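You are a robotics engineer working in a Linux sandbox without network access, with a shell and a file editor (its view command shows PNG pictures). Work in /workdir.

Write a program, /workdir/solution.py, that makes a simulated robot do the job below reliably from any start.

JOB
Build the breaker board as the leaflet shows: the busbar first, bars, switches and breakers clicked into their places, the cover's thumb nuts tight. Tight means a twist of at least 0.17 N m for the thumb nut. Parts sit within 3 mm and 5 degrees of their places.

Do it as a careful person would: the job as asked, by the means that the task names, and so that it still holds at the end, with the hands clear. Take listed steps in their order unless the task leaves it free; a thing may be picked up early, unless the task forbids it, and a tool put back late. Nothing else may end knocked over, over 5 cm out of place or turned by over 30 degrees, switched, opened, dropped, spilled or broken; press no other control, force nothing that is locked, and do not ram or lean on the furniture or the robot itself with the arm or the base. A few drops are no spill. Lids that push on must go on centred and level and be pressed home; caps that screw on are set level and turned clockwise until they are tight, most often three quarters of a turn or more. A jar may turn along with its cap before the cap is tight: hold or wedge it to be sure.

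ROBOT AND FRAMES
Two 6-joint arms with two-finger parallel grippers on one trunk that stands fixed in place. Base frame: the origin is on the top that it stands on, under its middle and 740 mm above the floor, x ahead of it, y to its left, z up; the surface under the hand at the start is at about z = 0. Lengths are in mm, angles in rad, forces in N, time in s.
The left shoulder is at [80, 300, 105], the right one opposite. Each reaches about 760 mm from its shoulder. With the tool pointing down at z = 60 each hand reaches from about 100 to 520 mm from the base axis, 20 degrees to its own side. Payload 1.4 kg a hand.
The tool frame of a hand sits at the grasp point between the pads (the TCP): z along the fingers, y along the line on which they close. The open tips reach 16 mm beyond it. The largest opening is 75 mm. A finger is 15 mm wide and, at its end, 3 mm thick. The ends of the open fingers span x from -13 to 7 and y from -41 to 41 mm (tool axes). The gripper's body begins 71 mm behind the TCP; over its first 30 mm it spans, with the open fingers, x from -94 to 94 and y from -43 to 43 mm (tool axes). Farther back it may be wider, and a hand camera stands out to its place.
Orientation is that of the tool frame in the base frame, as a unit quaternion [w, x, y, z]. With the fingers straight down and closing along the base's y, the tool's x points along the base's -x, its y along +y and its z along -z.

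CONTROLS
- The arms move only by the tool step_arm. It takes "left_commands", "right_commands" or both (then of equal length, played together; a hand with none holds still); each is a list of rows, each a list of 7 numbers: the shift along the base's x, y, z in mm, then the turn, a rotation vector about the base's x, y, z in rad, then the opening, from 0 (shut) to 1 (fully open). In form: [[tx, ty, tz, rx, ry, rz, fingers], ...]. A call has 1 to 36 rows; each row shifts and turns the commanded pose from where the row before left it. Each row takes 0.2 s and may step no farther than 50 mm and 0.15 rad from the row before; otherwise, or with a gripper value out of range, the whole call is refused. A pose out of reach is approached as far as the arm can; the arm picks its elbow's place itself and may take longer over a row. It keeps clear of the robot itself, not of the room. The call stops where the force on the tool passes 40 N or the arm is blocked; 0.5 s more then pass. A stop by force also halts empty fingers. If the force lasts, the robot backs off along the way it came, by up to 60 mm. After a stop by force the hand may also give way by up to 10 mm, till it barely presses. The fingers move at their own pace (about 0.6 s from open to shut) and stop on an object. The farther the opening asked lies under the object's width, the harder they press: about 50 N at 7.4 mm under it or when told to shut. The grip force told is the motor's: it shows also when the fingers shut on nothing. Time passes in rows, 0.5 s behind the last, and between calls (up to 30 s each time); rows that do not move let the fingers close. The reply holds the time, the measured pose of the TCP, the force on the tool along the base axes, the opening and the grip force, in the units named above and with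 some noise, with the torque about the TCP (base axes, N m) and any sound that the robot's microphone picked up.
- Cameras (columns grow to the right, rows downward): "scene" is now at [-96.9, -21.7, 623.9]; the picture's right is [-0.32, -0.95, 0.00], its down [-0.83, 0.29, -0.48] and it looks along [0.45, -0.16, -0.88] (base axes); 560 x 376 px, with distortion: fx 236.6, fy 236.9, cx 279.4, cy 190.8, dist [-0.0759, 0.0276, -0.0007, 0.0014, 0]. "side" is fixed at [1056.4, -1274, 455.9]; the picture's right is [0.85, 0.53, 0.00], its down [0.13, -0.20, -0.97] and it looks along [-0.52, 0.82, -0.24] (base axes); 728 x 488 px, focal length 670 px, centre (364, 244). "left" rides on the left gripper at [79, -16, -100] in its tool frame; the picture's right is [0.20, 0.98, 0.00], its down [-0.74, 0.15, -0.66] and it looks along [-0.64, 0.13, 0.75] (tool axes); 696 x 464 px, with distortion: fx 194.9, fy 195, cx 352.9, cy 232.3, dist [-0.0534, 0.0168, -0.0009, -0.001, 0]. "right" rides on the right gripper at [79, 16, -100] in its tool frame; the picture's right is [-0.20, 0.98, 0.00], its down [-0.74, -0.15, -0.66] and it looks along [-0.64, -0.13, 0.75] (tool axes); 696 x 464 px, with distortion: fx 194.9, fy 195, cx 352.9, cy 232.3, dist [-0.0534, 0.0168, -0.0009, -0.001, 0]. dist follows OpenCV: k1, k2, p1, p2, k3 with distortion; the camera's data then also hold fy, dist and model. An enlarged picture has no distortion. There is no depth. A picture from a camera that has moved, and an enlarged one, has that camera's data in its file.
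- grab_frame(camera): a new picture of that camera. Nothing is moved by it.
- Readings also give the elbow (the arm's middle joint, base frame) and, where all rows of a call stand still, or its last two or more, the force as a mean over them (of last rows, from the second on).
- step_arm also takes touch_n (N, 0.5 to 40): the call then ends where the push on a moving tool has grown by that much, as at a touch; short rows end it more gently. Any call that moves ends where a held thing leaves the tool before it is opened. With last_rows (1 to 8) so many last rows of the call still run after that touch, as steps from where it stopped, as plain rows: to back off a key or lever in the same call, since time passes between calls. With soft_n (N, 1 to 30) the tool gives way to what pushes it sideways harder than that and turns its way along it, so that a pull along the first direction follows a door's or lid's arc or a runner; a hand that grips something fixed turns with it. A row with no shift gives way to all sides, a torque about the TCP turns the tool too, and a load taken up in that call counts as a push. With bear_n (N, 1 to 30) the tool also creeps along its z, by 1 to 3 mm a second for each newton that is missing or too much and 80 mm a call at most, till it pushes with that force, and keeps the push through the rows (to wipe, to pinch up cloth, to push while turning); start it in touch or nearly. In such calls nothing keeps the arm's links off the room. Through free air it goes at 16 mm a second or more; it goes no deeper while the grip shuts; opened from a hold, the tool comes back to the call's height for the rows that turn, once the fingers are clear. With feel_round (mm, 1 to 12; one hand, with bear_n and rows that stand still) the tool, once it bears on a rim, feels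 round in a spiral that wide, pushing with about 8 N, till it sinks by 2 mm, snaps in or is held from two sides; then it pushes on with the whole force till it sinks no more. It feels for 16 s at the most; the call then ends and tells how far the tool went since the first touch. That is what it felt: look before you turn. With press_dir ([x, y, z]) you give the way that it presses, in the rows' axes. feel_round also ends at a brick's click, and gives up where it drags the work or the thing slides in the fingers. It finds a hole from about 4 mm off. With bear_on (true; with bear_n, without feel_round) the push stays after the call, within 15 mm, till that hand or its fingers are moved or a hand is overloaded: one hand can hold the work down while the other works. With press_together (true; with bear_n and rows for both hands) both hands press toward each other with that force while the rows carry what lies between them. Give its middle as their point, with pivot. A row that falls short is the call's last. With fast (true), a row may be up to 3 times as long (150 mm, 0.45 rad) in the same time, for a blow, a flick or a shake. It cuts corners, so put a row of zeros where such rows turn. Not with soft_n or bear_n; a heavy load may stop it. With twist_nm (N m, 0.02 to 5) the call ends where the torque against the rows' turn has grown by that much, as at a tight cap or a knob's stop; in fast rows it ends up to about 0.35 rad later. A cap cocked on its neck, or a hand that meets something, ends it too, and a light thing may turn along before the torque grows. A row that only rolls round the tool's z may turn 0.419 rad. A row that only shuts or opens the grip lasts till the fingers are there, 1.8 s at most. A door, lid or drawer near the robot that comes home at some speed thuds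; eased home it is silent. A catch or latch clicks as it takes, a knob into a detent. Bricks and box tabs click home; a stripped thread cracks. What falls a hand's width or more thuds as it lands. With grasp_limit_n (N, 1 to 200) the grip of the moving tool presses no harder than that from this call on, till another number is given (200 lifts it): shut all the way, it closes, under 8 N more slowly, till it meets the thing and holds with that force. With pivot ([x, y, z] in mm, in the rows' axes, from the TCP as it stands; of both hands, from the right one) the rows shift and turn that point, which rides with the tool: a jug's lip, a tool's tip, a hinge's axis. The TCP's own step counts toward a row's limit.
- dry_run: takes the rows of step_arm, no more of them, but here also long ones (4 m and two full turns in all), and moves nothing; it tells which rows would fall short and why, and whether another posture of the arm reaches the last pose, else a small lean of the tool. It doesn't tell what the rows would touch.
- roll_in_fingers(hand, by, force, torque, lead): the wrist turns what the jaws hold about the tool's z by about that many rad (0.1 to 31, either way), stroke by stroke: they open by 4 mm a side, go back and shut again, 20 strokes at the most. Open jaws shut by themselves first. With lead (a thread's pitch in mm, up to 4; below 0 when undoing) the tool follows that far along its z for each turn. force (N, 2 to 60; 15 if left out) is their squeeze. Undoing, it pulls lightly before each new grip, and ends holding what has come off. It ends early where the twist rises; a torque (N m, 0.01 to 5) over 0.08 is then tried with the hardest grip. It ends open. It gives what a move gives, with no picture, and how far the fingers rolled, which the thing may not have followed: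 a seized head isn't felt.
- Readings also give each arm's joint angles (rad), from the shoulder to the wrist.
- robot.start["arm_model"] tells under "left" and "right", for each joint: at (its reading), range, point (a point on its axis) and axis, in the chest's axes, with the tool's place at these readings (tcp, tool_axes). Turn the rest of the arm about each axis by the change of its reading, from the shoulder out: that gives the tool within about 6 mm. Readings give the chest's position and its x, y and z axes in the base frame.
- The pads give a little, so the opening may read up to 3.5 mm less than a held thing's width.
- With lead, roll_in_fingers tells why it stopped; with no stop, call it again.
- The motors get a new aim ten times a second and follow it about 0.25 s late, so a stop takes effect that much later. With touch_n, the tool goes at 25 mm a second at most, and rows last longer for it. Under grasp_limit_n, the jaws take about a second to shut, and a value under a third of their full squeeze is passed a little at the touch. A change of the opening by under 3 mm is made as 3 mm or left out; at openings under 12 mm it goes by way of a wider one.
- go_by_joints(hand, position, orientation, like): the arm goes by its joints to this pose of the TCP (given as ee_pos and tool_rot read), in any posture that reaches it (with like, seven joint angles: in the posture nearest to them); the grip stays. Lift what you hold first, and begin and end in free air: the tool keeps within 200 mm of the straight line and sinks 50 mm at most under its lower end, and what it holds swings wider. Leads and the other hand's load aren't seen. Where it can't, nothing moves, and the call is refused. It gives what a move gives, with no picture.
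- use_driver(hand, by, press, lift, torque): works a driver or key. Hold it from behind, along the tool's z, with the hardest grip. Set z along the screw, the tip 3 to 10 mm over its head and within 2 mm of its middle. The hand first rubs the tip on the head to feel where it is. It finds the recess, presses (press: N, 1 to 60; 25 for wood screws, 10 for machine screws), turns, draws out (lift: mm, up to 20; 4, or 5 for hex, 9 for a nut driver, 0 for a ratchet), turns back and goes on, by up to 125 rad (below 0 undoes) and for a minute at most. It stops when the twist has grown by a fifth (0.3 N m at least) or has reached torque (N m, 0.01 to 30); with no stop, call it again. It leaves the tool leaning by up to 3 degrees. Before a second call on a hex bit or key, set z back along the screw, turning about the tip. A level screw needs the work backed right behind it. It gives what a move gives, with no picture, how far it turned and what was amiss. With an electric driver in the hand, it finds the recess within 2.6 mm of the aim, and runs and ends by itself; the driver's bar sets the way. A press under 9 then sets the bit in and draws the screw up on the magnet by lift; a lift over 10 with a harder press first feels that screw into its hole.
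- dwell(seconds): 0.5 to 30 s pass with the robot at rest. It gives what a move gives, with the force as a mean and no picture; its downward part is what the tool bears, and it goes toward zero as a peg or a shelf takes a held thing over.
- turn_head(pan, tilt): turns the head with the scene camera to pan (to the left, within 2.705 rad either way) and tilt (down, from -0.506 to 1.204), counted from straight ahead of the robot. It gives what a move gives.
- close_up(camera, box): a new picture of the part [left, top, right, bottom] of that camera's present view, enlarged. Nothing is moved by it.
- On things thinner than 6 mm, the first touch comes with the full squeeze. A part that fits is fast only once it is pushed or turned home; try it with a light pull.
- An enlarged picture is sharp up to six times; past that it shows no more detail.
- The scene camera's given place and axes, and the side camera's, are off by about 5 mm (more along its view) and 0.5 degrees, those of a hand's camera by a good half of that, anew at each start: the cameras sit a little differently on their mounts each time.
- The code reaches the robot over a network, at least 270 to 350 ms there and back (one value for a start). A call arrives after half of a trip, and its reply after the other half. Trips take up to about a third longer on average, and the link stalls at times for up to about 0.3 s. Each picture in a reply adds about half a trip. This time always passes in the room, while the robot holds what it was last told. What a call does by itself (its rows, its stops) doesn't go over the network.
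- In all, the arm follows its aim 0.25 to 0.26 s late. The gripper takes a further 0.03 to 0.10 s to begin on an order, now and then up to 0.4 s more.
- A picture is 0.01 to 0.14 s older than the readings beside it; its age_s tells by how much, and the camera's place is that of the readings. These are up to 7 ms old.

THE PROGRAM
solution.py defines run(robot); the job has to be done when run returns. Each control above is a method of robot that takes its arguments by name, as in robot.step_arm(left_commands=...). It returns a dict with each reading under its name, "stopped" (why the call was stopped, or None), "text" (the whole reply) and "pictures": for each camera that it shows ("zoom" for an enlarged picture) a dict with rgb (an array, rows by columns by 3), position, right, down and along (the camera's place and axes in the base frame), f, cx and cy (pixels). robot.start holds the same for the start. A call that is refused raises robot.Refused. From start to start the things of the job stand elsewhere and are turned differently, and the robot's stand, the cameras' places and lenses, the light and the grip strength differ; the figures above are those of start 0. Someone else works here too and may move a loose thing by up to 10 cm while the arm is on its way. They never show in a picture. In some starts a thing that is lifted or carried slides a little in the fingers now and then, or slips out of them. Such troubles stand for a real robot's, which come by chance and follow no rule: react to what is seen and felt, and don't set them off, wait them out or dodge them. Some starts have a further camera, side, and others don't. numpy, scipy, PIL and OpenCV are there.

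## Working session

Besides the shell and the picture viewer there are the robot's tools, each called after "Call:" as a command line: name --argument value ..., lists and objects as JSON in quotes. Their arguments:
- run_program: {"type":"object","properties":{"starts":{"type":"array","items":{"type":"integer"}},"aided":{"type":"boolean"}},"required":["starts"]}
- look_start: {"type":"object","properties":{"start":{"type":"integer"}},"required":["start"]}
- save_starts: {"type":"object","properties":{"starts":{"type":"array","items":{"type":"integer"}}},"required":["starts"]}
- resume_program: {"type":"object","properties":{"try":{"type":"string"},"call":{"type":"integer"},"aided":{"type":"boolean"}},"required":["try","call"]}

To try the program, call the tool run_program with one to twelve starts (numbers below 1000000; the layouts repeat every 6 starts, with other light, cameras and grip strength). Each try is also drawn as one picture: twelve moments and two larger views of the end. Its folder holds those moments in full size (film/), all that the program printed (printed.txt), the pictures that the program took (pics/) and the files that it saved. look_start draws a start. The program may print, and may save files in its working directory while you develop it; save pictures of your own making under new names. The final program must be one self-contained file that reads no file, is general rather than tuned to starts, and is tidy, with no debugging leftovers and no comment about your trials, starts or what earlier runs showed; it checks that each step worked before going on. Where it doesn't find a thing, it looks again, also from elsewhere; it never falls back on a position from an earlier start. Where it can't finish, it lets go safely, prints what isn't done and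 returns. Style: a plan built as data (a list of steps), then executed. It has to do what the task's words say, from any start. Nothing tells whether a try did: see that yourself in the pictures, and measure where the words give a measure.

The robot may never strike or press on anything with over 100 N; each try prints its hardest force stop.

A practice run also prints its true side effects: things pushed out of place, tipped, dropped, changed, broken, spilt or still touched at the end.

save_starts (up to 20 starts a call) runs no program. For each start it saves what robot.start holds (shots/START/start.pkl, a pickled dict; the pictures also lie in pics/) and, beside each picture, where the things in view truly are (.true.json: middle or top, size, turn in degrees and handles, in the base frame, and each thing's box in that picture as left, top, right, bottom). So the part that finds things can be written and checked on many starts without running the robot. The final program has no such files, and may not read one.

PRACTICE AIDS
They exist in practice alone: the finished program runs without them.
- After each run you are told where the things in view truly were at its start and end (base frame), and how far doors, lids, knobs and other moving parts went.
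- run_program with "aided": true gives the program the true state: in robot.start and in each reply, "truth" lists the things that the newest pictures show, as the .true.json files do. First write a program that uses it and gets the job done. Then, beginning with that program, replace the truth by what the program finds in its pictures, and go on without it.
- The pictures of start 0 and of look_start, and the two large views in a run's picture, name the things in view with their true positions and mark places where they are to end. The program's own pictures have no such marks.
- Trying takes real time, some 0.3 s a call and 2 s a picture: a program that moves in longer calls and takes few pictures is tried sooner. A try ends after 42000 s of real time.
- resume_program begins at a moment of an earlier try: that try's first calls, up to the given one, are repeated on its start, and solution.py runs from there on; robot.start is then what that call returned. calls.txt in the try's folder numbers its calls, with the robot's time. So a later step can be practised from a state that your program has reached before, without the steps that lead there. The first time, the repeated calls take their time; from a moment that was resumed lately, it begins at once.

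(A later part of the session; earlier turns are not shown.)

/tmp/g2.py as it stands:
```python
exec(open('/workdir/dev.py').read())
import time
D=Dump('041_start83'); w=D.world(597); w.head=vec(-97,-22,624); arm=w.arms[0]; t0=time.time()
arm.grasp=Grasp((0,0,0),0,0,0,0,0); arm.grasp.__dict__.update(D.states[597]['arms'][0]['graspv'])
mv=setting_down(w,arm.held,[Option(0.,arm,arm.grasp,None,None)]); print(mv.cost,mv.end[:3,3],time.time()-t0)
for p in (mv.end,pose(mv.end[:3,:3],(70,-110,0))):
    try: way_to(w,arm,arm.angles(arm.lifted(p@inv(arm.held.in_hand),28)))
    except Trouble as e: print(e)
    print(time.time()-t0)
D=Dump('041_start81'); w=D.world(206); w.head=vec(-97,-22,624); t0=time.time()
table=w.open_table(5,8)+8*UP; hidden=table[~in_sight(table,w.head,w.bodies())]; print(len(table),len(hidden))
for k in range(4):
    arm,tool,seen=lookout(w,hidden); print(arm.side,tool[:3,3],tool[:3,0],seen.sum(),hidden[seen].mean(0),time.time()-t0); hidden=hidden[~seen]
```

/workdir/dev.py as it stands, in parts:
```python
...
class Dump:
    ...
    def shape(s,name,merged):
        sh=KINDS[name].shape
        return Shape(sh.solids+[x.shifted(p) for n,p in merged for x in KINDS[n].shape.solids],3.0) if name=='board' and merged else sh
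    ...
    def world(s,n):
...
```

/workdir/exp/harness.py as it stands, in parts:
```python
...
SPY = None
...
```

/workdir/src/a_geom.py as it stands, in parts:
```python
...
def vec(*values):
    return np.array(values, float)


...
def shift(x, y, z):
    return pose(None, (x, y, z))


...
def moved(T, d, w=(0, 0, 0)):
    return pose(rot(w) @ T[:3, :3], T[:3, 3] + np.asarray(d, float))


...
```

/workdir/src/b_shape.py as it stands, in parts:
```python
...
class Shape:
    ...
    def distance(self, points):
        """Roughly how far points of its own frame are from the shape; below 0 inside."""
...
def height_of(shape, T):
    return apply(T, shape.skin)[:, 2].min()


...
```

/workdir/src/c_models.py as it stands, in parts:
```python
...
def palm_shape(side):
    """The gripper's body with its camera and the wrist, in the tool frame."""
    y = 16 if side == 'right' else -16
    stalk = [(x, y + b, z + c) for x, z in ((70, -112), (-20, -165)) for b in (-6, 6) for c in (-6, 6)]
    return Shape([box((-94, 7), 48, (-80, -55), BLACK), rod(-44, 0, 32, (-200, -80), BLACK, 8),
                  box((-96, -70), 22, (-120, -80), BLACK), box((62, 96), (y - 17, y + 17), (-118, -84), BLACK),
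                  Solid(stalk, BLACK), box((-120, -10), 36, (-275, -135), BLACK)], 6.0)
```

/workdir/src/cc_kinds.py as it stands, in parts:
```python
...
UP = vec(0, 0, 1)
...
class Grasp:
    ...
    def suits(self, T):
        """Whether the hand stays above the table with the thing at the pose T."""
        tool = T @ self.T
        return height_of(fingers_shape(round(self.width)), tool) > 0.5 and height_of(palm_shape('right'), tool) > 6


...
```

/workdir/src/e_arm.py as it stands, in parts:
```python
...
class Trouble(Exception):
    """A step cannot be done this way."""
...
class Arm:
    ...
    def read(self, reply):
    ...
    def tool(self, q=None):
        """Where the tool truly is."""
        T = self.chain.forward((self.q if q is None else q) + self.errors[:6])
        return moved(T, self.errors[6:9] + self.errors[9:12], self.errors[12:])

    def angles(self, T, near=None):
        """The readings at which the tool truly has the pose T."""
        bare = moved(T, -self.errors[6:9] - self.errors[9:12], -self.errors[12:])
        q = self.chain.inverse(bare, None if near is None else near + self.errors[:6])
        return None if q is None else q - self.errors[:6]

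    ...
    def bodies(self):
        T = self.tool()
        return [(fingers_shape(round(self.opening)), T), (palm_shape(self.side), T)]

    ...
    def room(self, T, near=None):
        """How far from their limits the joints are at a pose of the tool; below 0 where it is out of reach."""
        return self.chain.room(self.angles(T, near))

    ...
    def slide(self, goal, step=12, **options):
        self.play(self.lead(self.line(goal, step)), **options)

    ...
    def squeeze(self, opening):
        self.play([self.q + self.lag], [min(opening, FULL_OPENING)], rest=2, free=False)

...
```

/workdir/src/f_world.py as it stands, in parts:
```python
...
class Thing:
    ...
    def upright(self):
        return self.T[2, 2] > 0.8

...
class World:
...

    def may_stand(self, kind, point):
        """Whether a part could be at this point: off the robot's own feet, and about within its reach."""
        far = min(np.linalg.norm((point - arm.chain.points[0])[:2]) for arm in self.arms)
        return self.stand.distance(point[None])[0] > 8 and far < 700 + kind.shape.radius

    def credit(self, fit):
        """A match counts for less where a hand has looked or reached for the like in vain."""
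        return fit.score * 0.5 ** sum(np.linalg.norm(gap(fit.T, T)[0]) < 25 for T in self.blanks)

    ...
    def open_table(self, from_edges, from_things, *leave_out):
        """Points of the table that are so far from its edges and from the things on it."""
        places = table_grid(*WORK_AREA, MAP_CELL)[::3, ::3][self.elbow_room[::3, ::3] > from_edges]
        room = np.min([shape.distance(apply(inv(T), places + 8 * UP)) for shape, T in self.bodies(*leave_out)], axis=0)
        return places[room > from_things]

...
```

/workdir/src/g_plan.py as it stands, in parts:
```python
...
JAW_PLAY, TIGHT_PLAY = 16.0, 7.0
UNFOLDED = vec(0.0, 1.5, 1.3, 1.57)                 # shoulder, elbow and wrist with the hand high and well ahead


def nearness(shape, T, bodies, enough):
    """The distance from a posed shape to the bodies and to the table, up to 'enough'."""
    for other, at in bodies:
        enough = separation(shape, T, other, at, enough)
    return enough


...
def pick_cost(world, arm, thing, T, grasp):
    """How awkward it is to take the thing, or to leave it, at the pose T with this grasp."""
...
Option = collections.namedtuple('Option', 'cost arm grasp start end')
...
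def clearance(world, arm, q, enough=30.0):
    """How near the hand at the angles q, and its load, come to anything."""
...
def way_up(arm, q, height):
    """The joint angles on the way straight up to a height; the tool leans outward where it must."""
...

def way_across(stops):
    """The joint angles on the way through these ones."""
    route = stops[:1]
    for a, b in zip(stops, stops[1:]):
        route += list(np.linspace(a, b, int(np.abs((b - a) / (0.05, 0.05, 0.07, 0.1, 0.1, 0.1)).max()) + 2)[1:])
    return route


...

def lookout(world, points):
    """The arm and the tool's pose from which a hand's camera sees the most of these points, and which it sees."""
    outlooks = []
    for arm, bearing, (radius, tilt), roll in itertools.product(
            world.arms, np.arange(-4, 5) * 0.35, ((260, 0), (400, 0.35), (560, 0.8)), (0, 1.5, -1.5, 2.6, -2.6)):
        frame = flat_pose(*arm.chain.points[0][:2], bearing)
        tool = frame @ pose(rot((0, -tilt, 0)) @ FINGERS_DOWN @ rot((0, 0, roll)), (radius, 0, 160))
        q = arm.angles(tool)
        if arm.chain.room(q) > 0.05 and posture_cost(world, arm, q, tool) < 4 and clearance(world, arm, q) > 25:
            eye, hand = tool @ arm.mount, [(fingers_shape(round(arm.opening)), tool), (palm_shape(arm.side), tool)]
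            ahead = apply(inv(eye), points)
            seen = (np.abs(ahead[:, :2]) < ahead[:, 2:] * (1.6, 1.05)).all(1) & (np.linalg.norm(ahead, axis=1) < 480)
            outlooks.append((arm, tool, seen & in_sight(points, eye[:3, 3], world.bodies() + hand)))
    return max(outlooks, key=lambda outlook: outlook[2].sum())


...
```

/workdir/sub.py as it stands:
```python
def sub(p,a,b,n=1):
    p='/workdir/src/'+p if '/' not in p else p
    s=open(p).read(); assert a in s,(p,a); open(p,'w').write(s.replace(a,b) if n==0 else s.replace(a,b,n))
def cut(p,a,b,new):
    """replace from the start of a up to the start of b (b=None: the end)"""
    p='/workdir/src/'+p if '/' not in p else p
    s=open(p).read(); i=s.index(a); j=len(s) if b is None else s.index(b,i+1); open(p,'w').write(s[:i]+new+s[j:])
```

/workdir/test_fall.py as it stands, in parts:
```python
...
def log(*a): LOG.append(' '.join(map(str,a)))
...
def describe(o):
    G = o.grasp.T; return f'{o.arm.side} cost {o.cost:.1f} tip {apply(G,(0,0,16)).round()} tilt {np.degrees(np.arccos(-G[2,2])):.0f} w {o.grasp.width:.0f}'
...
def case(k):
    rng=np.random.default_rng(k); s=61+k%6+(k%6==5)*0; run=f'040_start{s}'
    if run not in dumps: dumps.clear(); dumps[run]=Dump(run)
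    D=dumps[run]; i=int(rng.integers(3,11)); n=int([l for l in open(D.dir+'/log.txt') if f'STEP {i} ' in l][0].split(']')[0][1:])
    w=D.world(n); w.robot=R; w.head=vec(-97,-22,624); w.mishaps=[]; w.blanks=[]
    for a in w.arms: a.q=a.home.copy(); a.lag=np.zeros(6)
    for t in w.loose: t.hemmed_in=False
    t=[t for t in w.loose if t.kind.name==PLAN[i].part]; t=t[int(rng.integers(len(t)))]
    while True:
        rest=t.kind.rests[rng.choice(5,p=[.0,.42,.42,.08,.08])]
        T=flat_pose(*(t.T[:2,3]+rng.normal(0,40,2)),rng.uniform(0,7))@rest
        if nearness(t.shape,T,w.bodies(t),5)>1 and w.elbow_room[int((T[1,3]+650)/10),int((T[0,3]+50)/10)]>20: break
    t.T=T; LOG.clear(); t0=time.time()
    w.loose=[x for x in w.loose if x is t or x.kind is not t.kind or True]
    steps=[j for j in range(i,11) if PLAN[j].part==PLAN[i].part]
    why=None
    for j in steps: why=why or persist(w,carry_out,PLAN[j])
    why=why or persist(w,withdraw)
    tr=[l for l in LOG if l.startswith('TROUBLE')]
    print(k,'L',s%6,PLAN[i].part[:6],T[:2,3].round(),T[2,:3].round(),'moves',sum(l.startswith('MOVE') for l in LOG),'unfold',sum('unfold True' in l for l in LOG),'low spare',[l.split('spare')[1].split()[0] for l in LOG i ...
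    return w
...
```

```bash
cd /workdir && python3 test_fall.py "[6,16,46,24]" v | cut -c1-150 | awk '!seen[$0]++' | head -90
```

```text
6 L 1 yellow [ 88. 100.] [0. 1. 0.] moves 3 unfold 0 low spare [] FAIL {'the yellow breaker cannot be grasped': 8} 3s
MOVE yellow breaker [204.99 -59.53] right cost 0.0 tip [ 2. 0. 50.] tilt 4 w 45 direct
 travel right [203. -58. 111.] height 145 unfold False spare 1 margins [22. 20.]
 travel right [ 394. -207. 123.] height 200 unfold False spare 1 margins [22. 13.]
MOVE green breaker [187.17 121.99] left cost 0.6 tip [ 2. 0. 50.] tilt 4 w 45 [250. 190.]
 travel right [ 227. -591. 124.] height 145 unfold False spare 1.0 margins [ 8. 22.]
 travel left [186. 124. 111.] height 0 unfold False spare 0.0 margins [22. 20.]
 travel left [251. 190. 94.] height 0 unfold False spare 1 margins [22 22]
MOVE blue breaker [114.61 -4.01] right cost 0.6 tip [ 2. 0. 50.] tilt 4 w 45 [160. -80.]
 travel left [389. 220. 124.] height 0 unfold False spare 0.0 margins [ 8. 22.]
 travel right [113. -3. 111.] height 145 unfold False spare 1 margins [22. 20.]
 travel right [160. -80. 94.] height 0 unfold False spare 1 margins [22 22]
TROUBLE the yellow breaker cannot be grasped
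 travel right [ 227. -591. 124.] height 145 unfold False spare 1 margins [22 22]
24 L 1 yellow [184. -40.] [-1.  0.  0.] moves 5 unfold 1 low spare ['-20.4'] ok {'there is no free way': 1} 20s
MOVE yellow breaker [ 63.1 110.19] left cost 4.6 tip [ 2. 0. 50.] tilt 4 w 45 [220. 40.]
 travel left [ 62. 112. 111.] height 0 unfold False spare 0.0 margins [22. 20.]
 travel left [220. 39. 94.] height 170 unfold False spare 1 margins [22 22]
MOVE yellow breaker [220. 40.] right cost 0.0 tip [ 2. 0. 50.] tilt 4 w 45 direct
 travel left [389. 220. 124.] height 120 unfold False spare 1.0 margins [ 8. 22.]
 travel right [218. 41. 111.] height 145 unfold False spare 1 margins [22. 20.]
MOVE yellow breaker [184.08 -40.24] right cost 14.9 tip [ 2. 0. 57.] tilt 70 w 45 [241.47 40.2 ]
 travel right [130. -97. 64.] height 145 unfold False spare 1.0 margins [ 8. 22.]
 travel right [205. -11. 49.] height 95 unfold False spare 0.0 margins [17. 22.]
MOVE yellow breaker [241.47 40.2 ] right cost 14.5 tip [ 2. 0. 57.] tilt 53 w 45 [ 160. -110.]
 travel right [187. -36. 55.] height 70 unfold False spare 1.0 margins [11. 17.]
 travel right [ 150. -111. 94.] height 300 unfold True spare -20.4 margins [19. 22.]
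TROUBLE there is no free way
 travel right [229. 35. 94.] height 120 unfold False spare 1 margins [22 22]
 travel right [ 227. -591. 124.] height 200 unfold False spare 1.0 margins [11. 22.]
MOVE yellow breaker [220. 40.] right cost 1.1 tip [ 2. 0. 50.] tilt 4 w 45 direct
 travel right [222. 39. 111.] height 145 unfold False spare 1 margins [22. 20.]
 travel right [ 407. -220. 123.] height 200 unfold False spare 1.0 margins [22. 13.]
 travel right [ 227. -591. 124.] height 0 unfold False spare 1 margins [22 22]
16 L 5 yellow [ 78. 152.] [ 0. -1.  0.] moves 2 unfold 8 low spare ['-49.7', '-21.2', '-48.9', '-50.8'] FAIL {'there is no free way': 8} 23s
MOVE yellow breaker [ 78.13 152.31] left cost 15.4 tip [ 0. 0. 30.] tilt 92 w 17 [ 44.35 116.11]
 travel left [ 68. 126. 103.] height 120 unfold False spare 1 margins [22. 8.]
 travel left [ 17. 127. 86.] height 0 unfold False spare 0.0 margins [21. 22.]
MOVE yellow breaker [ 44.35 116.11] left cost 17.4 tip [ 0. 0. 46.] tilt 44 w 17 [280. 10.]
 travel left [-39. 150. 84.] height 145 unfold False spare 1.0 margins [ 8. 15.]
 travel left [287. 18. 85.] height 300 unfold True spare -49.7 margins [22 22]
 travel left [246. 260. 85.] height 300 unfold True spare -21.2 margins [22 22]
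 travel left [315. 109. 85.] height 300 unfold True spare -48.9 margins [22 22]
 travel left [200. -75. 85.] height 300 unfold True spare -50.8 margins [22 22]
 travel left [332. 198. 85.] height 300 unfold True spare -30.7 margins [22 22]
 travel left [390. 65. 85.] height 300 unfold True spare -54.1 margins [22 22]
 travel left [360. 285. 85.] height 300 unfold True spare -30.7 margins [22 22]
 travel left [422. 153. 85.] height 300 unfold True spare -54.3 margins [22 22]
46 L 5 yellow [ -5. 115.] [-1.  0.  0.] moves 2 unfold 8 low spare ['-49.3', '-26.2', '-14.5', '-23.6'] FAIL {'there is no free way': 8} 29s
MOVE yellow breaker [ -5.03 114.84] left cost 20.8 tip [ 2. 0. 57.] tilt 82 w 45 [ 43.28 113.72]
 travel left [ 58. 131. 67.] height 120 unfold False spare 1 margins [22. 13.]
 travel left [-10. 140. 50.] height 95 unfold False spare 1.0 margins [17. 22.]
MOVE yellow breaker [ 43.28 113.72] left cost 14.5 tip [ 2. 0. 55.] tilt 58 w 45 [ 100. -110.]
 travel left [-35. 152. 58.] height 95 unfold False spare 1.0 margins [13. 22.]
 travel left [ 89. -108. 91.] height 300 unfold True spare -49.3 margins [22 22]
 travel left [283. 81. 91.] height 300 unfold True spare -26.2 margins [22 22]
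 travel left [278. 231. 91.] height 300 unfold True spare -14.5 margins [22 22]
 travel left [365. 110. 91.] height 300 unfold True spare -23.6 margins [22 22]
 travel left [366. 260. 91.] height 300 unfold True spare -16.9 margins [22 22]
 travel left [453. 139. 91.] height 300 unfold True spare -27.9 margins [22 22]
 travel left [449. 281. 91.] height 300 unfold True spare -21.3 margins [22 22]
 travel left [ 209. -138. 91.] height 300 unfold True spare -54.0 margins [22 22]
```

```bash
cd /workdir && cat > /tmp/e.py <<'E'
from sub import *
cut('g_plan.py','def way_across(','def lookout(','''def way_across(start, end):
    return list(np.linspace(start, end, int(np.abs((end - start) / JOINT_STEP).max()) + 2))


def detour(world, arm, end, margins):
    """A way to the angles 'end' through a tight spot: branches grow from both ends at random till two of them meet."""
    ends, chance = (arm.q, end), np.random.default_rng(0)

    def free(q):
        need = min(20, *(margin - 1 + 3 * np.abs((q - e) / JOINT_STEP).max() for margin, e in zip(margins, ends)))
        return arm.chain.room(q) > min(0.04, *map(arm.chain.room, ends)) - 0.01 and clearance(world, arm, q, need) >= need

    corners = [*ends, np.r_[arm.q[0], arm.home[1:]]]
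    trees = [[[q]] for q in ends]
    for k in range(600):
        aim = chance.uniform(np.min(corners, axis=0) - 0.5, np.max(corners, axis=0) + 0.5)
        for tree in trees[::1 if k % 2 else -1]:
            branch = min(tree, key=lambda branch: np.linalg.norm((branch[-1] - aim) / JOINT_STEP))
            tree.append(branch + list(itertools.takewhile(free, way_across(branch[-1], aim)[1:])))
            aim = tree[-1][-1]
        if np.allclose(trees[0][-1][-1], trees[1][-1][-1]):
            rest, route = trees[0][-1][1:] + trees[1][-1][::-1], [arm.q]
            while rest:
                far = next((i for i in range(len(rest) - 1, 0, -1) if all(map(free, way_across(route[-1], rest[i])))), 0)
                route, rest = route + way_across(route[-1], rest[far])[1:], rest[far + 1:]
            log('   detour', k, len(route))  #DBG
            return route
    return None


def way_to(world, arm, end):
    """Up, across and down to the joint angles 'end', along the lowest way that keeps clear of everything."""
    margins = [min(22, clearance(world, arm, q)) for q in (arm.q, end)]
    lowest, ways = min(arm.tool()[2, 3], arm.tool(end)[2, 3]), []
    for height in (0, 70, 95, 120, 145, 170, 200, 230, 260, 300):
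        if 0 < height < lowest + 8:
            continue
        up, down = way_up(arm, arm.q, height), way_up(arm, end, height)
        if not (up and down):
            continue
        across = way_across(up[-1], down[-1])
        needs = [(q, min(22, margins[0] + 3 * k, margins[1] + 3 * (len(across) - 1 - k))) for k, q in enumerate(across)]
        needs += [(q, margin - 2) for route, margin in zip((up, down), margins) for q in route[1:-1]]
        spare = min(clearance(world, arm, q, need + 1) - need for q, need in needs)
        ways.append((spare, up[1:-1] + across + down[-2::-1]))
        if spare > -1:
            break
    spare, route = max(ways, key=lambda way: way[0], default=(-math.inf, None))
    log('   travel', arm.side, arm.tool(end)[:3, 3].round(), 'height', height, 'spare', round(spare, 1), 'margins', np.round(margins))  #DBG
    route = spare < -6 and detour(world, arm, end, margins) or spare > -12 and route
    if not route:
        raise Trouble('there is no free way')
    return route


''')
sub('g_plan.py',"UNFOLDED = vec(0.0, 1.5, 1.3, 1.57)                 # shoulder, elbow and wrist with the hand high and well ahead\n","JOINT_STEP = vec(0.05, 0.05, 0.07, 0.1, 0.1, 0.1)   # how finely a way is checked, rad\n")
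E
PYTHONPATH=. python3 /tmp/e.py; sed -i "s/'unfold',sum('unfold True' in l for l in LOG)/'detours',[l.split()[1:] for l in LOG if 'detour' in l]/" test_fall.py; python3 test_fall.py "[12,16,46,24,1,19,26,56,53,59]" | cut -c1-200
cat > /tmp/g5.py <<'E'
__name__='x'; exec(open('/workdir/test_fall.py').read())
w=case(6); t=[t for t in w.loose if t.kind.name=='yellow breaker'][0]; print(t.T)
for a in w.arms:
    for g in t.kind.moving:
        if g.suits(t.T):
            o=Option(g.cost,a,g,None,None); tool=t.T@g.T; q=a.angles(tool)
            if g.suits(t.kind.rests[0]) or pick_cost(w,a,t,t.T,g)<99: print(describe(o),g.suits(t.kind.rests[0]),round(a.chain.room(q),2),round(a.room(tool@shift(0,0,-45),q),2) if q is not None else '',pick_cost(w,a,t,t.T,g),nearness(palm_shape(a.side),tool,w.bodies(),30))
E
python3 /tmp/g5.py
```

```text
12 L 1 yellow [116. 168.] [ 0. -1.  0.] moves 3 detours [['87', '31']] low spare ['-30.6'] ok {} 11s
24 L 1 yellow [184. -40.] [-1.  0.  0.] moves 5 detours [['240', '34'], ['19', '41']] low spare ['-20.4', '-29.8'] ok {} 22s
1 L 2 yellow [ 7. 86.] [1. 0. 0.] moves 5 detours [] low spare [] ok {} 37s
19 L 2 yellow [419.  32.] [ 0. -1.  0.] moves 2 detours [['37', '34']] low spare ['-28.4'] ok {} 6s
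26 L 3 blue b [131. 225.] [-1.  0.  0.] moves 3 detours [] low spare ['-3.1'] ok {} 12s
56 L 3 red br [114.  11.] [-1.  0.  0.] moves 3 detours [] low spare ['-3.3'] ok {} 15s
16 L 5 yellow [ 78. 152.] [ 0. -1.  0.] moves 3 detours [['145', '64']] low spare ['-57.6'] ok {} 16s
46 L 5 yellow [ -5. 115.] [-1.  0.  0.] moves 3 detours [['154', '36']] low spare ['-49.3'] ok {} 18s
53 L 0 blue b [287. 191.] [1. 0. 0.] moves 2 detours [['9', '25']] low spare ['-10.8'] ok {} 3s
59 L 0 blue b [310. 239.] [1. 0. 0.] moves 2 detours [['5', '26']] low spare ['-24.8'] ok {} 10s
6 L 1 yellow [ 88. 100.] [0. 1. 0.] moves 3 detours [] low spare [] FAIL {'the yellow breaker cannot be grasped': 8} 3s
[[ 0.88  0.   -0.47 87.82]
 [-0.47  0.   -0.88 99.86]
 [ 0.    1.    0.   42.  ]
 [ 0.    0.    0.    1.  ]]
right cost 13.5 tip [ 0.  0. 46.] tilt 44 w 17 True 0.34 0.36 inf -8.133230575096647
right cost 8.5 tip [ 0.  0. 46.] tilt 36 w 17 True -0.43 -0.28 inf -25.052236559537597
right cost 10.5 tip [ 0.  0. 46.] tilt 44 w 17 True -0.39 -0.27 inf -23.51798640440179
right cost 12.5 tip [ 0.  0. 46.] tilt 52 w 17 True -0.37 -0.28 inf -18.46352455479863
left cost 13.5 tip [ 0.  0. 46.] tilt 44 w 17 True -0.82 -0.84 inf -4.658042332356928
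left cost 8.5 tip [ 0.  0. 46.] tilt 36 w 17 True -0.28 -0.51 inf -25.052236559537597
left cost 10.5 tip [ 0.  0. 46.] tilt 44 w 17 True -0.17 -0.38 inf -23.51798640440179
left cost 12.5 tip [ 0.  0. 46.] tilt 52 w 17 True -0.05 -0.25 inf -18.46352455479863
```

```bash
cd /workdir && cat > /tmp/e.py <<'E'
from sub import *
cut('f_world.py','    def may_stand(','    def credit(','''    def distance_out(self, points):
        """How far out from the nearer arm's foot these points lie."""
        return np.min([np.linalg.norm((points - arm.chain.points[0])[..., :2], axis=-1) for arm in self.arms], axis=0)

    def may_stand(self, kind, point):
        """Whether a part could be at this point: off the robot's own feet, and about within its reach."""
        return self.stand.distance(point[None])[0] > 8 and self.distance_out(point) < 700 + kind.shape.radius

''')
sub('f_world.py','''        """Points of the table that are so far from its edges and from the things on it."""''','''        """Points of the table within reach that are so far from its edges and from the things on it."""''')
sub('f_world.py','''        return places[room > from_things]''','''        return places[(room > from_things) & (self.distance_out(places) < 620)]''')
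E
PYTHONPATH=. python3 /tmp/e.py; python3 /tmp/g2.py | tail -5; ./lg 041 81 0 420 'match|truth|travel|lined|dipped|press|in hand|at grasp' | cut -c1-170 | head -60
```

```text
572 19
right [ 460. -300.  160.] [-0.07  1.   -0.02] 10 [ 250. -353.    8.] 0.5847866535186768
left [320. 300. 160.] [-0.07  1.    0.  ] 4 [400. 280.   8.] 1.1472060680389404
left [104.19  43.78 160.  ] [0.97 0.24 0.  ] 2 [  40. -140.    8.] 1.6782314777374268
right [ 127.99 -694.18  160.  ] [ 0.97  0.24 -0.02] 1 [  70. -440.    8.] 2.2540130615234375
[2] mount right 0.7 [78.7 13.5 -99.4] 
[5] mount left 0.7 [81.9 -18.9 -99.3] 
[16] find leaflet [0.64, 0.13, 0.05] 
[16] find board [0.58, 0.07, 0.05, 0.04] 
[16] find cover [(0.78, [704.0, -307.0], [0.0, -0.0, 1.0]), (0.45, [534.0, 100.0], [0.0, -0.0, 1.0]), (0.45, [534.0, 100.0], [0.0, -0.0, 1.0])] 
[16] find orange safety switch [(0.73, [179.0, -98.0], [0.0, -0.0, 1.0]), (0.36, [93.0, -88.0], [0.0, -0.0, 1.0]), (0.34, [411.0, 65.0], [0.0, -0.0, 1.0])] 
[16] find black main switch [(0.71, [354.0, 152.0], [0.0, 0.0, 1.0]), (0.28, [139.0, 11.0], [-0.0, 0.0, 1.0]), (0.15, [661.0, -64.0], [0.0, -0.0, 1.0])] 
[16] find red breaker [(0.66, [135.0, 20.0], [0.0, -0.0, 1.0]), (0.11, [658.0, -54.0], [-0.0, 0.0, 1.0])] 
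[16] find yellow breaker [(0.65, [404.0, 71.0], [0.0, -0.0, 1.0]), (0.59, [86.0, -82.0], [0.0, -0.0, 1.0])] 
[16] find yellow breaker [(0.59, [86.0, -82.0], [0.0, -0.0, 1.0])] 
[16] find blue breaker [(0.74, [242.0, 20.0], [0.0, -0.0, 1.0]), (0.7, [122.0, 126.0], [0.0, 0.0, 1.0])] 
[16] find blue breaker [(0.7, [122.0, 126.0], [0.0, 0.0, 1.0])] 
[16] find green breaker [(0.74, [204.0, 98.0], [0.0, 0.0, 1.0]), (0.02, [524.0, -457.0], [-0.0, 0.0, 1.0])] 
[16] find busbar [(0.53, [425.0, -415.0], [-0.0, -0.0, 1.0])] 
[16] find blue neutral bar [(0.39, [513.0, -333.0], [-0.0, -0.0, 1.0]), (0.24, [702.0, -287.0], [0.0, -0.0, 1.0]), (0.0, [550.0, 278.0], [-0.0, 0.0, 1.0])] 
[16] find green earth bar [(0.37, [744.0, -341.0], [0.0, 0.0, 1.0]), (0.27, [584.0, -500.0], [0.0, 0.0, 1.0]), (0.01, [710.0, -128.0], [0.0, 0.0, 1.0])] 
[16] find thumb nut [(0.87, [284.0, -253.0], [-0.0, -0.0, 1.0]), (0.84, [263.0, -200.0], [-0.0, -0.0, 1.0]), (0.31, [730.0, -159.0], [0.0, 0.0, 1.0])] 
[16] find thumb nut [(0.84, [263.0, -200.0], [-0.0, -0.0, 1.0]), (0.31, [730.0, -159.0], [0.0, 0.0, 1.0]), (0.29, [595.0, -496.0], [-0.0, -0.0, 1.0])] 
[18] STEP 0 busbar t=52 
[18] MOVE busbar [424.9 -415. ] right cost 0.0 tip [-3. 0. 4.] tilt 10 lean 0 w 7 direct 
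[63] laid [0.8 -0.2 -0.6 -1.6 -0.6 0.1] 0.2755923210651091 
[68] seated busbar [0.5 -0. -0.5 0.3 -0. 0. ] 
[68] STEP 1 blue neutral bar t=113 
[68] MOVE blue neutral bar [512.9 -333.4] right cost 0.0 tip [-3. 0. 5.] tilt 12 lean 0 w 12 direct 
[113] ! step_arm None ['heard: snap'] 
[118] seated blue neutral bar [0.4 -0.2 0.9 -0.3 -0.3 0.1] 
[118] STEP 2 green earth bar t=187 
[118] MOVE cover [703.8 -306.5] right cost 18.9 tip [-24. -48. 68.] tilt 54 lean 0 w 14 [400. -440.] 
[157] put down [6.9 -4.8 0.4 -0.1 -0.5 0.4] [-1.6 1.2 1.7] 
[167] MOVE green earth bar [744.2 -340.8] right cost 36.4 tip [-26. 0. 7.] tilt 46 lean 22 w 12 [400. -590.] 
[170] TROUBLE the green earth bar is not where it was 
[184] find cover [(0.8, [405.0, -446.0], [0.0, -0.0, 1.0]), (0.8, [405.0, -446.0], [0.0, -0.0, 1.0]), (0.36, [645.0, -12.0], [0.0, -0.0, 1.0])] 
[184] find orange safety switch [(0.73, [179.0, -98.0], [0.0, -0.0, 1.0]), (0.35, [93.0, -88.0], [0.0, -0.0, 1.0]), (0.34, [411.0, 65.0], [0.0, -0.0, 1.0])] 
[184] find black main switch [(0.71, [354.0, 152.0], [0.0, 0.0, 1.0]), (0.28, [139.0, 11.0], [-0.0, 0.0, 1.0]), (0.15, [661.0, -64.0], [0.0, -0.0, 1.0])] 
[184] find red breaker [(0.65, [135.0, 20.0], [0.0, -0.0, 1.0]), (0.11, [658.0, -54.0], [-0.0, 0.0, 1.0])] 
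[184] find yellow breaker [(0.66, [404.0, 71.0], [0.0, -0.0, 1.0]), (0.59, [86.0, -82.0], [0.0, -0.0, 1.0])] 
[184] find yellow breaker [(0.59, [86.0, -82.0], [0.0, -0.0, 1.0])] 
[184] find blue breaker [(0.74, [242.0, 20.0], [0.0, -0.0, 1.0]), (0.7, [122.0, 126.0], [0.0, 0.0, 1.0]), (0.1, [387.0, -72.0], [-0.0, -0.0, 1.0])] 
[184] find blue breaker [(0.7, [122.0, 126.0], [0.0, 0.0, 1.0]), (0.1, [387.0, -72.0], [-0.0, -0.0, 1.0])] 
[184] find green breaker [(0.73, [204.0, 98.0], [0.0, 0.0, 1.0])] 
[184] find thumb nut [(0.86, [284.0, -253.0], [-0.0, 0.0, 1.0]), (0.84, [263.0, -200.0], [-0.0, -0.0, 1.0]), (0.33, [514.0, -487.0], [0.0, 0.0, 1.0])] 
[184] find thumb nut [(0.84, [263.0, -200.0], [-0.0, -0.0, 1.0]), (0.33, [514.0, -487.0], [0.0, 0.0, 1.0]), (0.19, [317.0, -359.0], [0.0, 0.0, 1.0])] 
[184] find green earth bar [(0.01, [443.0, -300.0], [0.0, 0.0, 1.0]), (0.0, [582.0, 296.0], [0.0, -0.0, 1.0]), (0.0, [429.0, 145.0], [0.0, -0.0, 1.0])] 
[195] find green earth bar [(0.01, [504.0, 202.0], [-0.0, 0.0, 1.0]), (0.0, [423.0, 142.0], [-0.0, -0.0, 1.0]), (0.0, [469.0, -353.0], [0.0, -0.0, 1.0])] 
[206] find green earth bar [(0.01, [448.0, -299.0], [0.0, 0.0, 1.0]), (0.01, [427.0, 148.0], [-0.0, 0.0, 1.0]), (0.0, [574.0, 259.0], [-0.0, -0.0, 1.0])] 
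[206] STEP 2 green earth bar t=330 
[206] TROUBLE no green earth bar is in sight 
[217] find cover [(0.81, [405.0, -446.0], [0.0, -0.0, 1.0]), (0.81, [405.0, -446.0], [0.0, -0.0, 1.0]), (0.36, [644.0, -12.0], [0.0, -0.0, 1.0])] 
[217] find orange safety switch [(0.73, [179.0, -98.0], [0.0, -0.0, 1.0]), (0.35, [411.0, 65.0], [0.0, -0.0, 1.0]), (0.35, [93.0, -88.0], [0.0, -0.0, 1.0])] 
[217] find black main switch [(0.72, [354.0, 152.0], [0.0, 0.0, 1.0]), (0.29, [139.0, 11.0], [-0.0, 0.0, 1.0]), (0.27, [541.0, 90.0], [-0.0, 0.0, 1.0])] 
[217] find red breaker [(0.66, [135.0, 19.0], [0.0, -0.0, 1.0]), (0.1, [657.0, -55.0], [-0.0, -0.0, 1.0])] 
[217] find yellow breaker [(0.66, [404.0, 71.0], [0.0, -0.0, 1.0]), (0.58, [86.0, -82.0], [0.0, -0.0, 1.0])] 
[217] find yellow breaker [(0.58, [86.0, -82.0], [0.0, -0.0, 1.0])] 
[217] find blue breaker [(0.75, [242.0, 20.0], [0.0, -0.0, 1.0]), (0.7, [122.0, 126.0], [0.0, 0.0, 1.0])] 
[217] find blue breaker [(0.7, [122.0, 126.0], [0.0, 0.0, 1.0])] 
[217] find green breaker [(0.73, [204.0, 97.0], [0.0, 0.0, 1.0])] 
[217] find thumb nut [(0.87, [284.0, -253.0], [-0.0, -0.0, 1.0]), (0.83, [263.0, -200.0], [-0.0, -0.0, 1.0]), (0.27, [514.0, -486.0], [0.0, -0.0, 1.0])] 
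[217] find thumb nut [(0.83, [263.0, -200.0], [-0.0, -0.0, 1.0]), (0.27, [514.0, -486.0], [0.0, -0.0, 1.0]), (0.17, [318.0, -361.0], [-0.0, -0.0, 1.0])] 
[217] find green earth bar [(0.02, [450.0, -291.0], [-0.0, 0.0, 1.0]), (0.01, [549.0, 245.0], [0.0, 0.0, 1.0]), (0.0, [417.0, 146.0], [-0.0, 0.0, 1.0])] 
[228] find green earth bar [(0.01, [534.0, 232.0], [0.0, 0.0, 1.0]), (0.0, [424.0, 142.0], [-0.0, -0.0, 1.0]), (0.0, [472.0, -353.0], [0.0, -0.0, 1.0])] 
```

```bash
cd /workdir && cat test_find2.py; (python3 test_find2.py 040 "range(60,72)" bar > o1.txt 2>&1 &  python3 test_find2.py 041 "range(72,84)" bar > o2.txt 2>&1; wait); cat o1.txt o2.txt | cut -c1-200
```

```text
exec(open('/workdir/dev.py').read())
import sys,time
def log(*a): pass
for s in eval(sys.argv[2]):
    run=f'{sys.argv[1]}_start{s}'; v=pano1(run); w=Dump(run).world(15); w.fixed=[]; w.loose=[]; w.board=None; t0=time.time(); sc=[]
    def log(*a):
        if a[0]=='find' and a[2] and not np.isscalar(a[2][0]): sc.append((a[1],[x[0] for x in a[2]]))
    w.find_fixed(v); w.find_loose(v); tr=truth(s%6); bad=[]
    for t in w.fixed+w.loose:
        if t.kind.name=='board': continue
        u=min((u for u in tr if t.kind.name in u['name']),key=lambda u:np.linalg.norm(np.array(u['centre'][:2])-t.T[:2,3]))
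        e=np.linalg.norm(np.array(u['centre'][:2])-t.T[:2,3]); da=(np.degrees(yaw_of(t.T))-u['yaw']+180/t.kind.folds)%(360/t.kind.folds)-180/t.kind.folds
        if e>20 or (abs(da)>6 and t.kind.folds<3) or not t.upright(): bad.append((t.kind.name,round(e),round(da)))
    print(s,len(w.fixed),dict(w.missing()),bad,[(n[:7],x[:3]) for n,x in sc if sys.argv[3] in n],f'{time.time()-t0:.0f}s',flush=True)
60 2 {} [] [('busbar', [0.42]), ('blue ne', [0.34, np.float64(0.01), np.float64(0.0)]), ('green e', [np.float64(0.27), np.float64(0.0), np.float64(0.0)])] 37s
61 2 {} [] [('busbar', [0.36]), ('blue ne', [np.float64(0.11), np.float64(0.0), np.float64(0.0)]), ('green e', [np.float64(0.2), np.float64(0.01), np.float64(0.0)])] 38s
62 2 {} [] [('busbar', [0.41]), ('blue ne', [np.float64(0.13), np.float64(0.01), np.float64(0.0)]), ('green e', [0.37, np.float64(0.01), np.float64(0.01)])] 36s
63 2 {} [] [('busbar', [0.51]), ('blue ne', [0.38, np.float64(0.03), np.float64(0.02)]), ('green e', [0.29, np.float64(0.01), np.float64(0.0)])] 33s
64 2 {} [] [('busbar', [0.52]), ('blue ne', [0.3, np.float64(0.0), np.float64(0.0)]), ('green e', [0.43, np.float64(0.01), np.float64(0.0)])] 36s
65 2 {} [] [('busbar', [0.41]), ('blue ne', [0.26, np.float64(0.02), np.float64(0.01)]), ('green e', [0.39, np.float64(0.02), np.float64(0.01)])] 36s
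66 2 {} [] [('busbar', [0.39]), ('blue ne', [0.34, np.float64(0.0), np.float64(0.0)]), ('green e', [np.float64(0.26), np.float64(0.0), np.float64(0.0)])] 35s
67 2 {} [] [('busbar', [0.42]), ('blue ne', [np.float64(0.22), np.float64(0.05), np.float64(0.01)]), ('green e', [0.3, np.float64(0.01), np.float64(0.01)])] 35s
68 2 {} [] [('busbar', [0.47]), ('blue ne', [np.float64(0.17), np.float64(0.0)]), ('green e', [0.38, np.float64(0.01), np.float64(0.0)])] 31s
69 2 {} [] [('busbar', [0.47]), ('blue ne', [0.33, np.float64(0.01), np.float64(0.01)]), ('green e', [0.27, np.float64(0.01), np.float64(0.0)])] 33s
70 2 {} [] [('busbar', [0.56]), ('blue ne', [0.38, np.float64(0.01), np.float64(0.0)]), ('green e', [0.49, np.float64(0.01), np.float64(0.0)])] 39s
71 2 {} [] [('busbar', [0.36]), ('blue ne', [np.float64(0.21), np.float64(0.0)]), ('green e', [0.35, np.float64(0.0), np.float64(0.0)])] 37s
72 2 {} [] [('busbar', [0.42]), ('blue ne', [0.33, np.float64(0.04), np.float64(0.02)]), ('green e', [np.float64(0.26), np.float64(0.03), np.float64(0.01)])] 36s
73 2 {} [] [('busbar', [0.37]), ('blue ne', [np.float64(0.18), np.float64(0.0), np.float64(0.0)]), ('green e', [0.28, np.float64(0.01), np.float64(0.0)])] 38s
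74 2 {} [] [('busbar', [0.4]), ('blue ne', [np.float64(0.11), np.float64(0.01), np.float64(0.0)]), ('green e', [0.33, np.float64(0.0), np.float64(0.0)])] 35s
75 2 {} [] [('busbar', [0.52]), ('blue ne', [0.37, np.float64(0.03), np.float64(0.01)]), ('green e', [0.32, np.float64(0.02), np.float64(0.02)])] 33s
76 2 {} [] [('busbar', [0.54]), ('blue ne', [0.36, np.float64(0.0), np.float64(0.0)]), ('green e', [0.47, np.float64(0.0), np.float64(0.0)])] 37s
77 2 {} [] [('busbar', [0.39]), ('blue ne', [0.26, np.float64(0.01), np.float64(0.0)]), ('green e', [0.38, np.float64(0.01), np.float64(0.0)])] 35s
78 2 {} [] [('busbar', [0.43]), ('blue ne', [0.33, np.float64(0.06), np.float64(0.0)]), ('green e', [np.float64(0.27), np.float64(0.0), np.float64(0.0)])] 35s
79 2 {} [] [('busbar', [0.35]), ('blue ne', [np.float64(0.12), np.float64(0.02), np.float64(0.02)]), ('green e', [np.float64(0.24), np.float64(0.03), np.float64(0.02)])] 34s
80 2 {} [('green earth bar', 21, 0)] [('busbar', [0.44]), ('blue ne', [np.float64(0.09), np.float64(0.05), np.float64(0.05)]), ('green e', [0.37, np.float64(0.06), np.float64(0.05)])] 32s
81 2 {} [] [('busbar', [0.57]), ('blue ne', [0.39, np.float64(0.02), np.float64(0.02)]), ('green e', [0.29, np.float64(0.04), np.float64(0.01)])] 33s
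82 2 {} [] [('busbar', [0.53]), ('blue ne', [0.27, np.float64(0.05), np.float64(0.0)]), ('green e', [0.48, np.float64(0.01), np.float64(0.0)])] 37s
83 2 {} [] [('busbar', [0.39]), ('blue ne', [0.27, np.float64(0.02), np.float64(0.02)]), ('green e', [0.39, np.float64(0.01), np.float64(0.0)])] 37s
```

```bash
cd /workdir && cat > exp/tip.py <<'E'
MAX_TROUBLES = 30
_lift, TIPPED = lift, set()
RNG = None
def lift(world, arm):
    """practice only: lays some modules over, low above the table, to rehearse standing them up again"""
    global RNG
    RNG = RNG or np.random.default_rng(int(abs(SPY.start['right_ee_pos'][2]) * 1000))
    _lift(world, arm); thing = arm.held; key = len(world.built)
    if thing.kind.name.endswith(('switch', 'breaker')) and key not in TIPPED and abs(arm.grasp.width - 44.8) < .1 and thing.upright():
        TIPPED.add(key)
        if RNG.random() < 0.6:
            T = arm.tool()
            for sign in RNG.permutation([1, -1]):
                axis = T[:3, 1] * sign * (0.62 if 'switch' in thing.kind.name else 0.45)
                goal = moved(T, (0, 0, 0), axis)
                goal = moved(goal, (12 - height_of(thing.shape, goal @ thing.in_hand)) * UP)
                q = arm.angles(goal, arm.q)
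                if arm.chain.room(q) > 0.02 and clearance(world, arm, q) > 9:
                    arm.slide(goal); arm.held = None; arm.squeeze(75); log('TIPPED', thing.kind.name)
                    raise Trouble('practice: laid over')
E
./mk exp/tip.py
```

```text
(no output)
```

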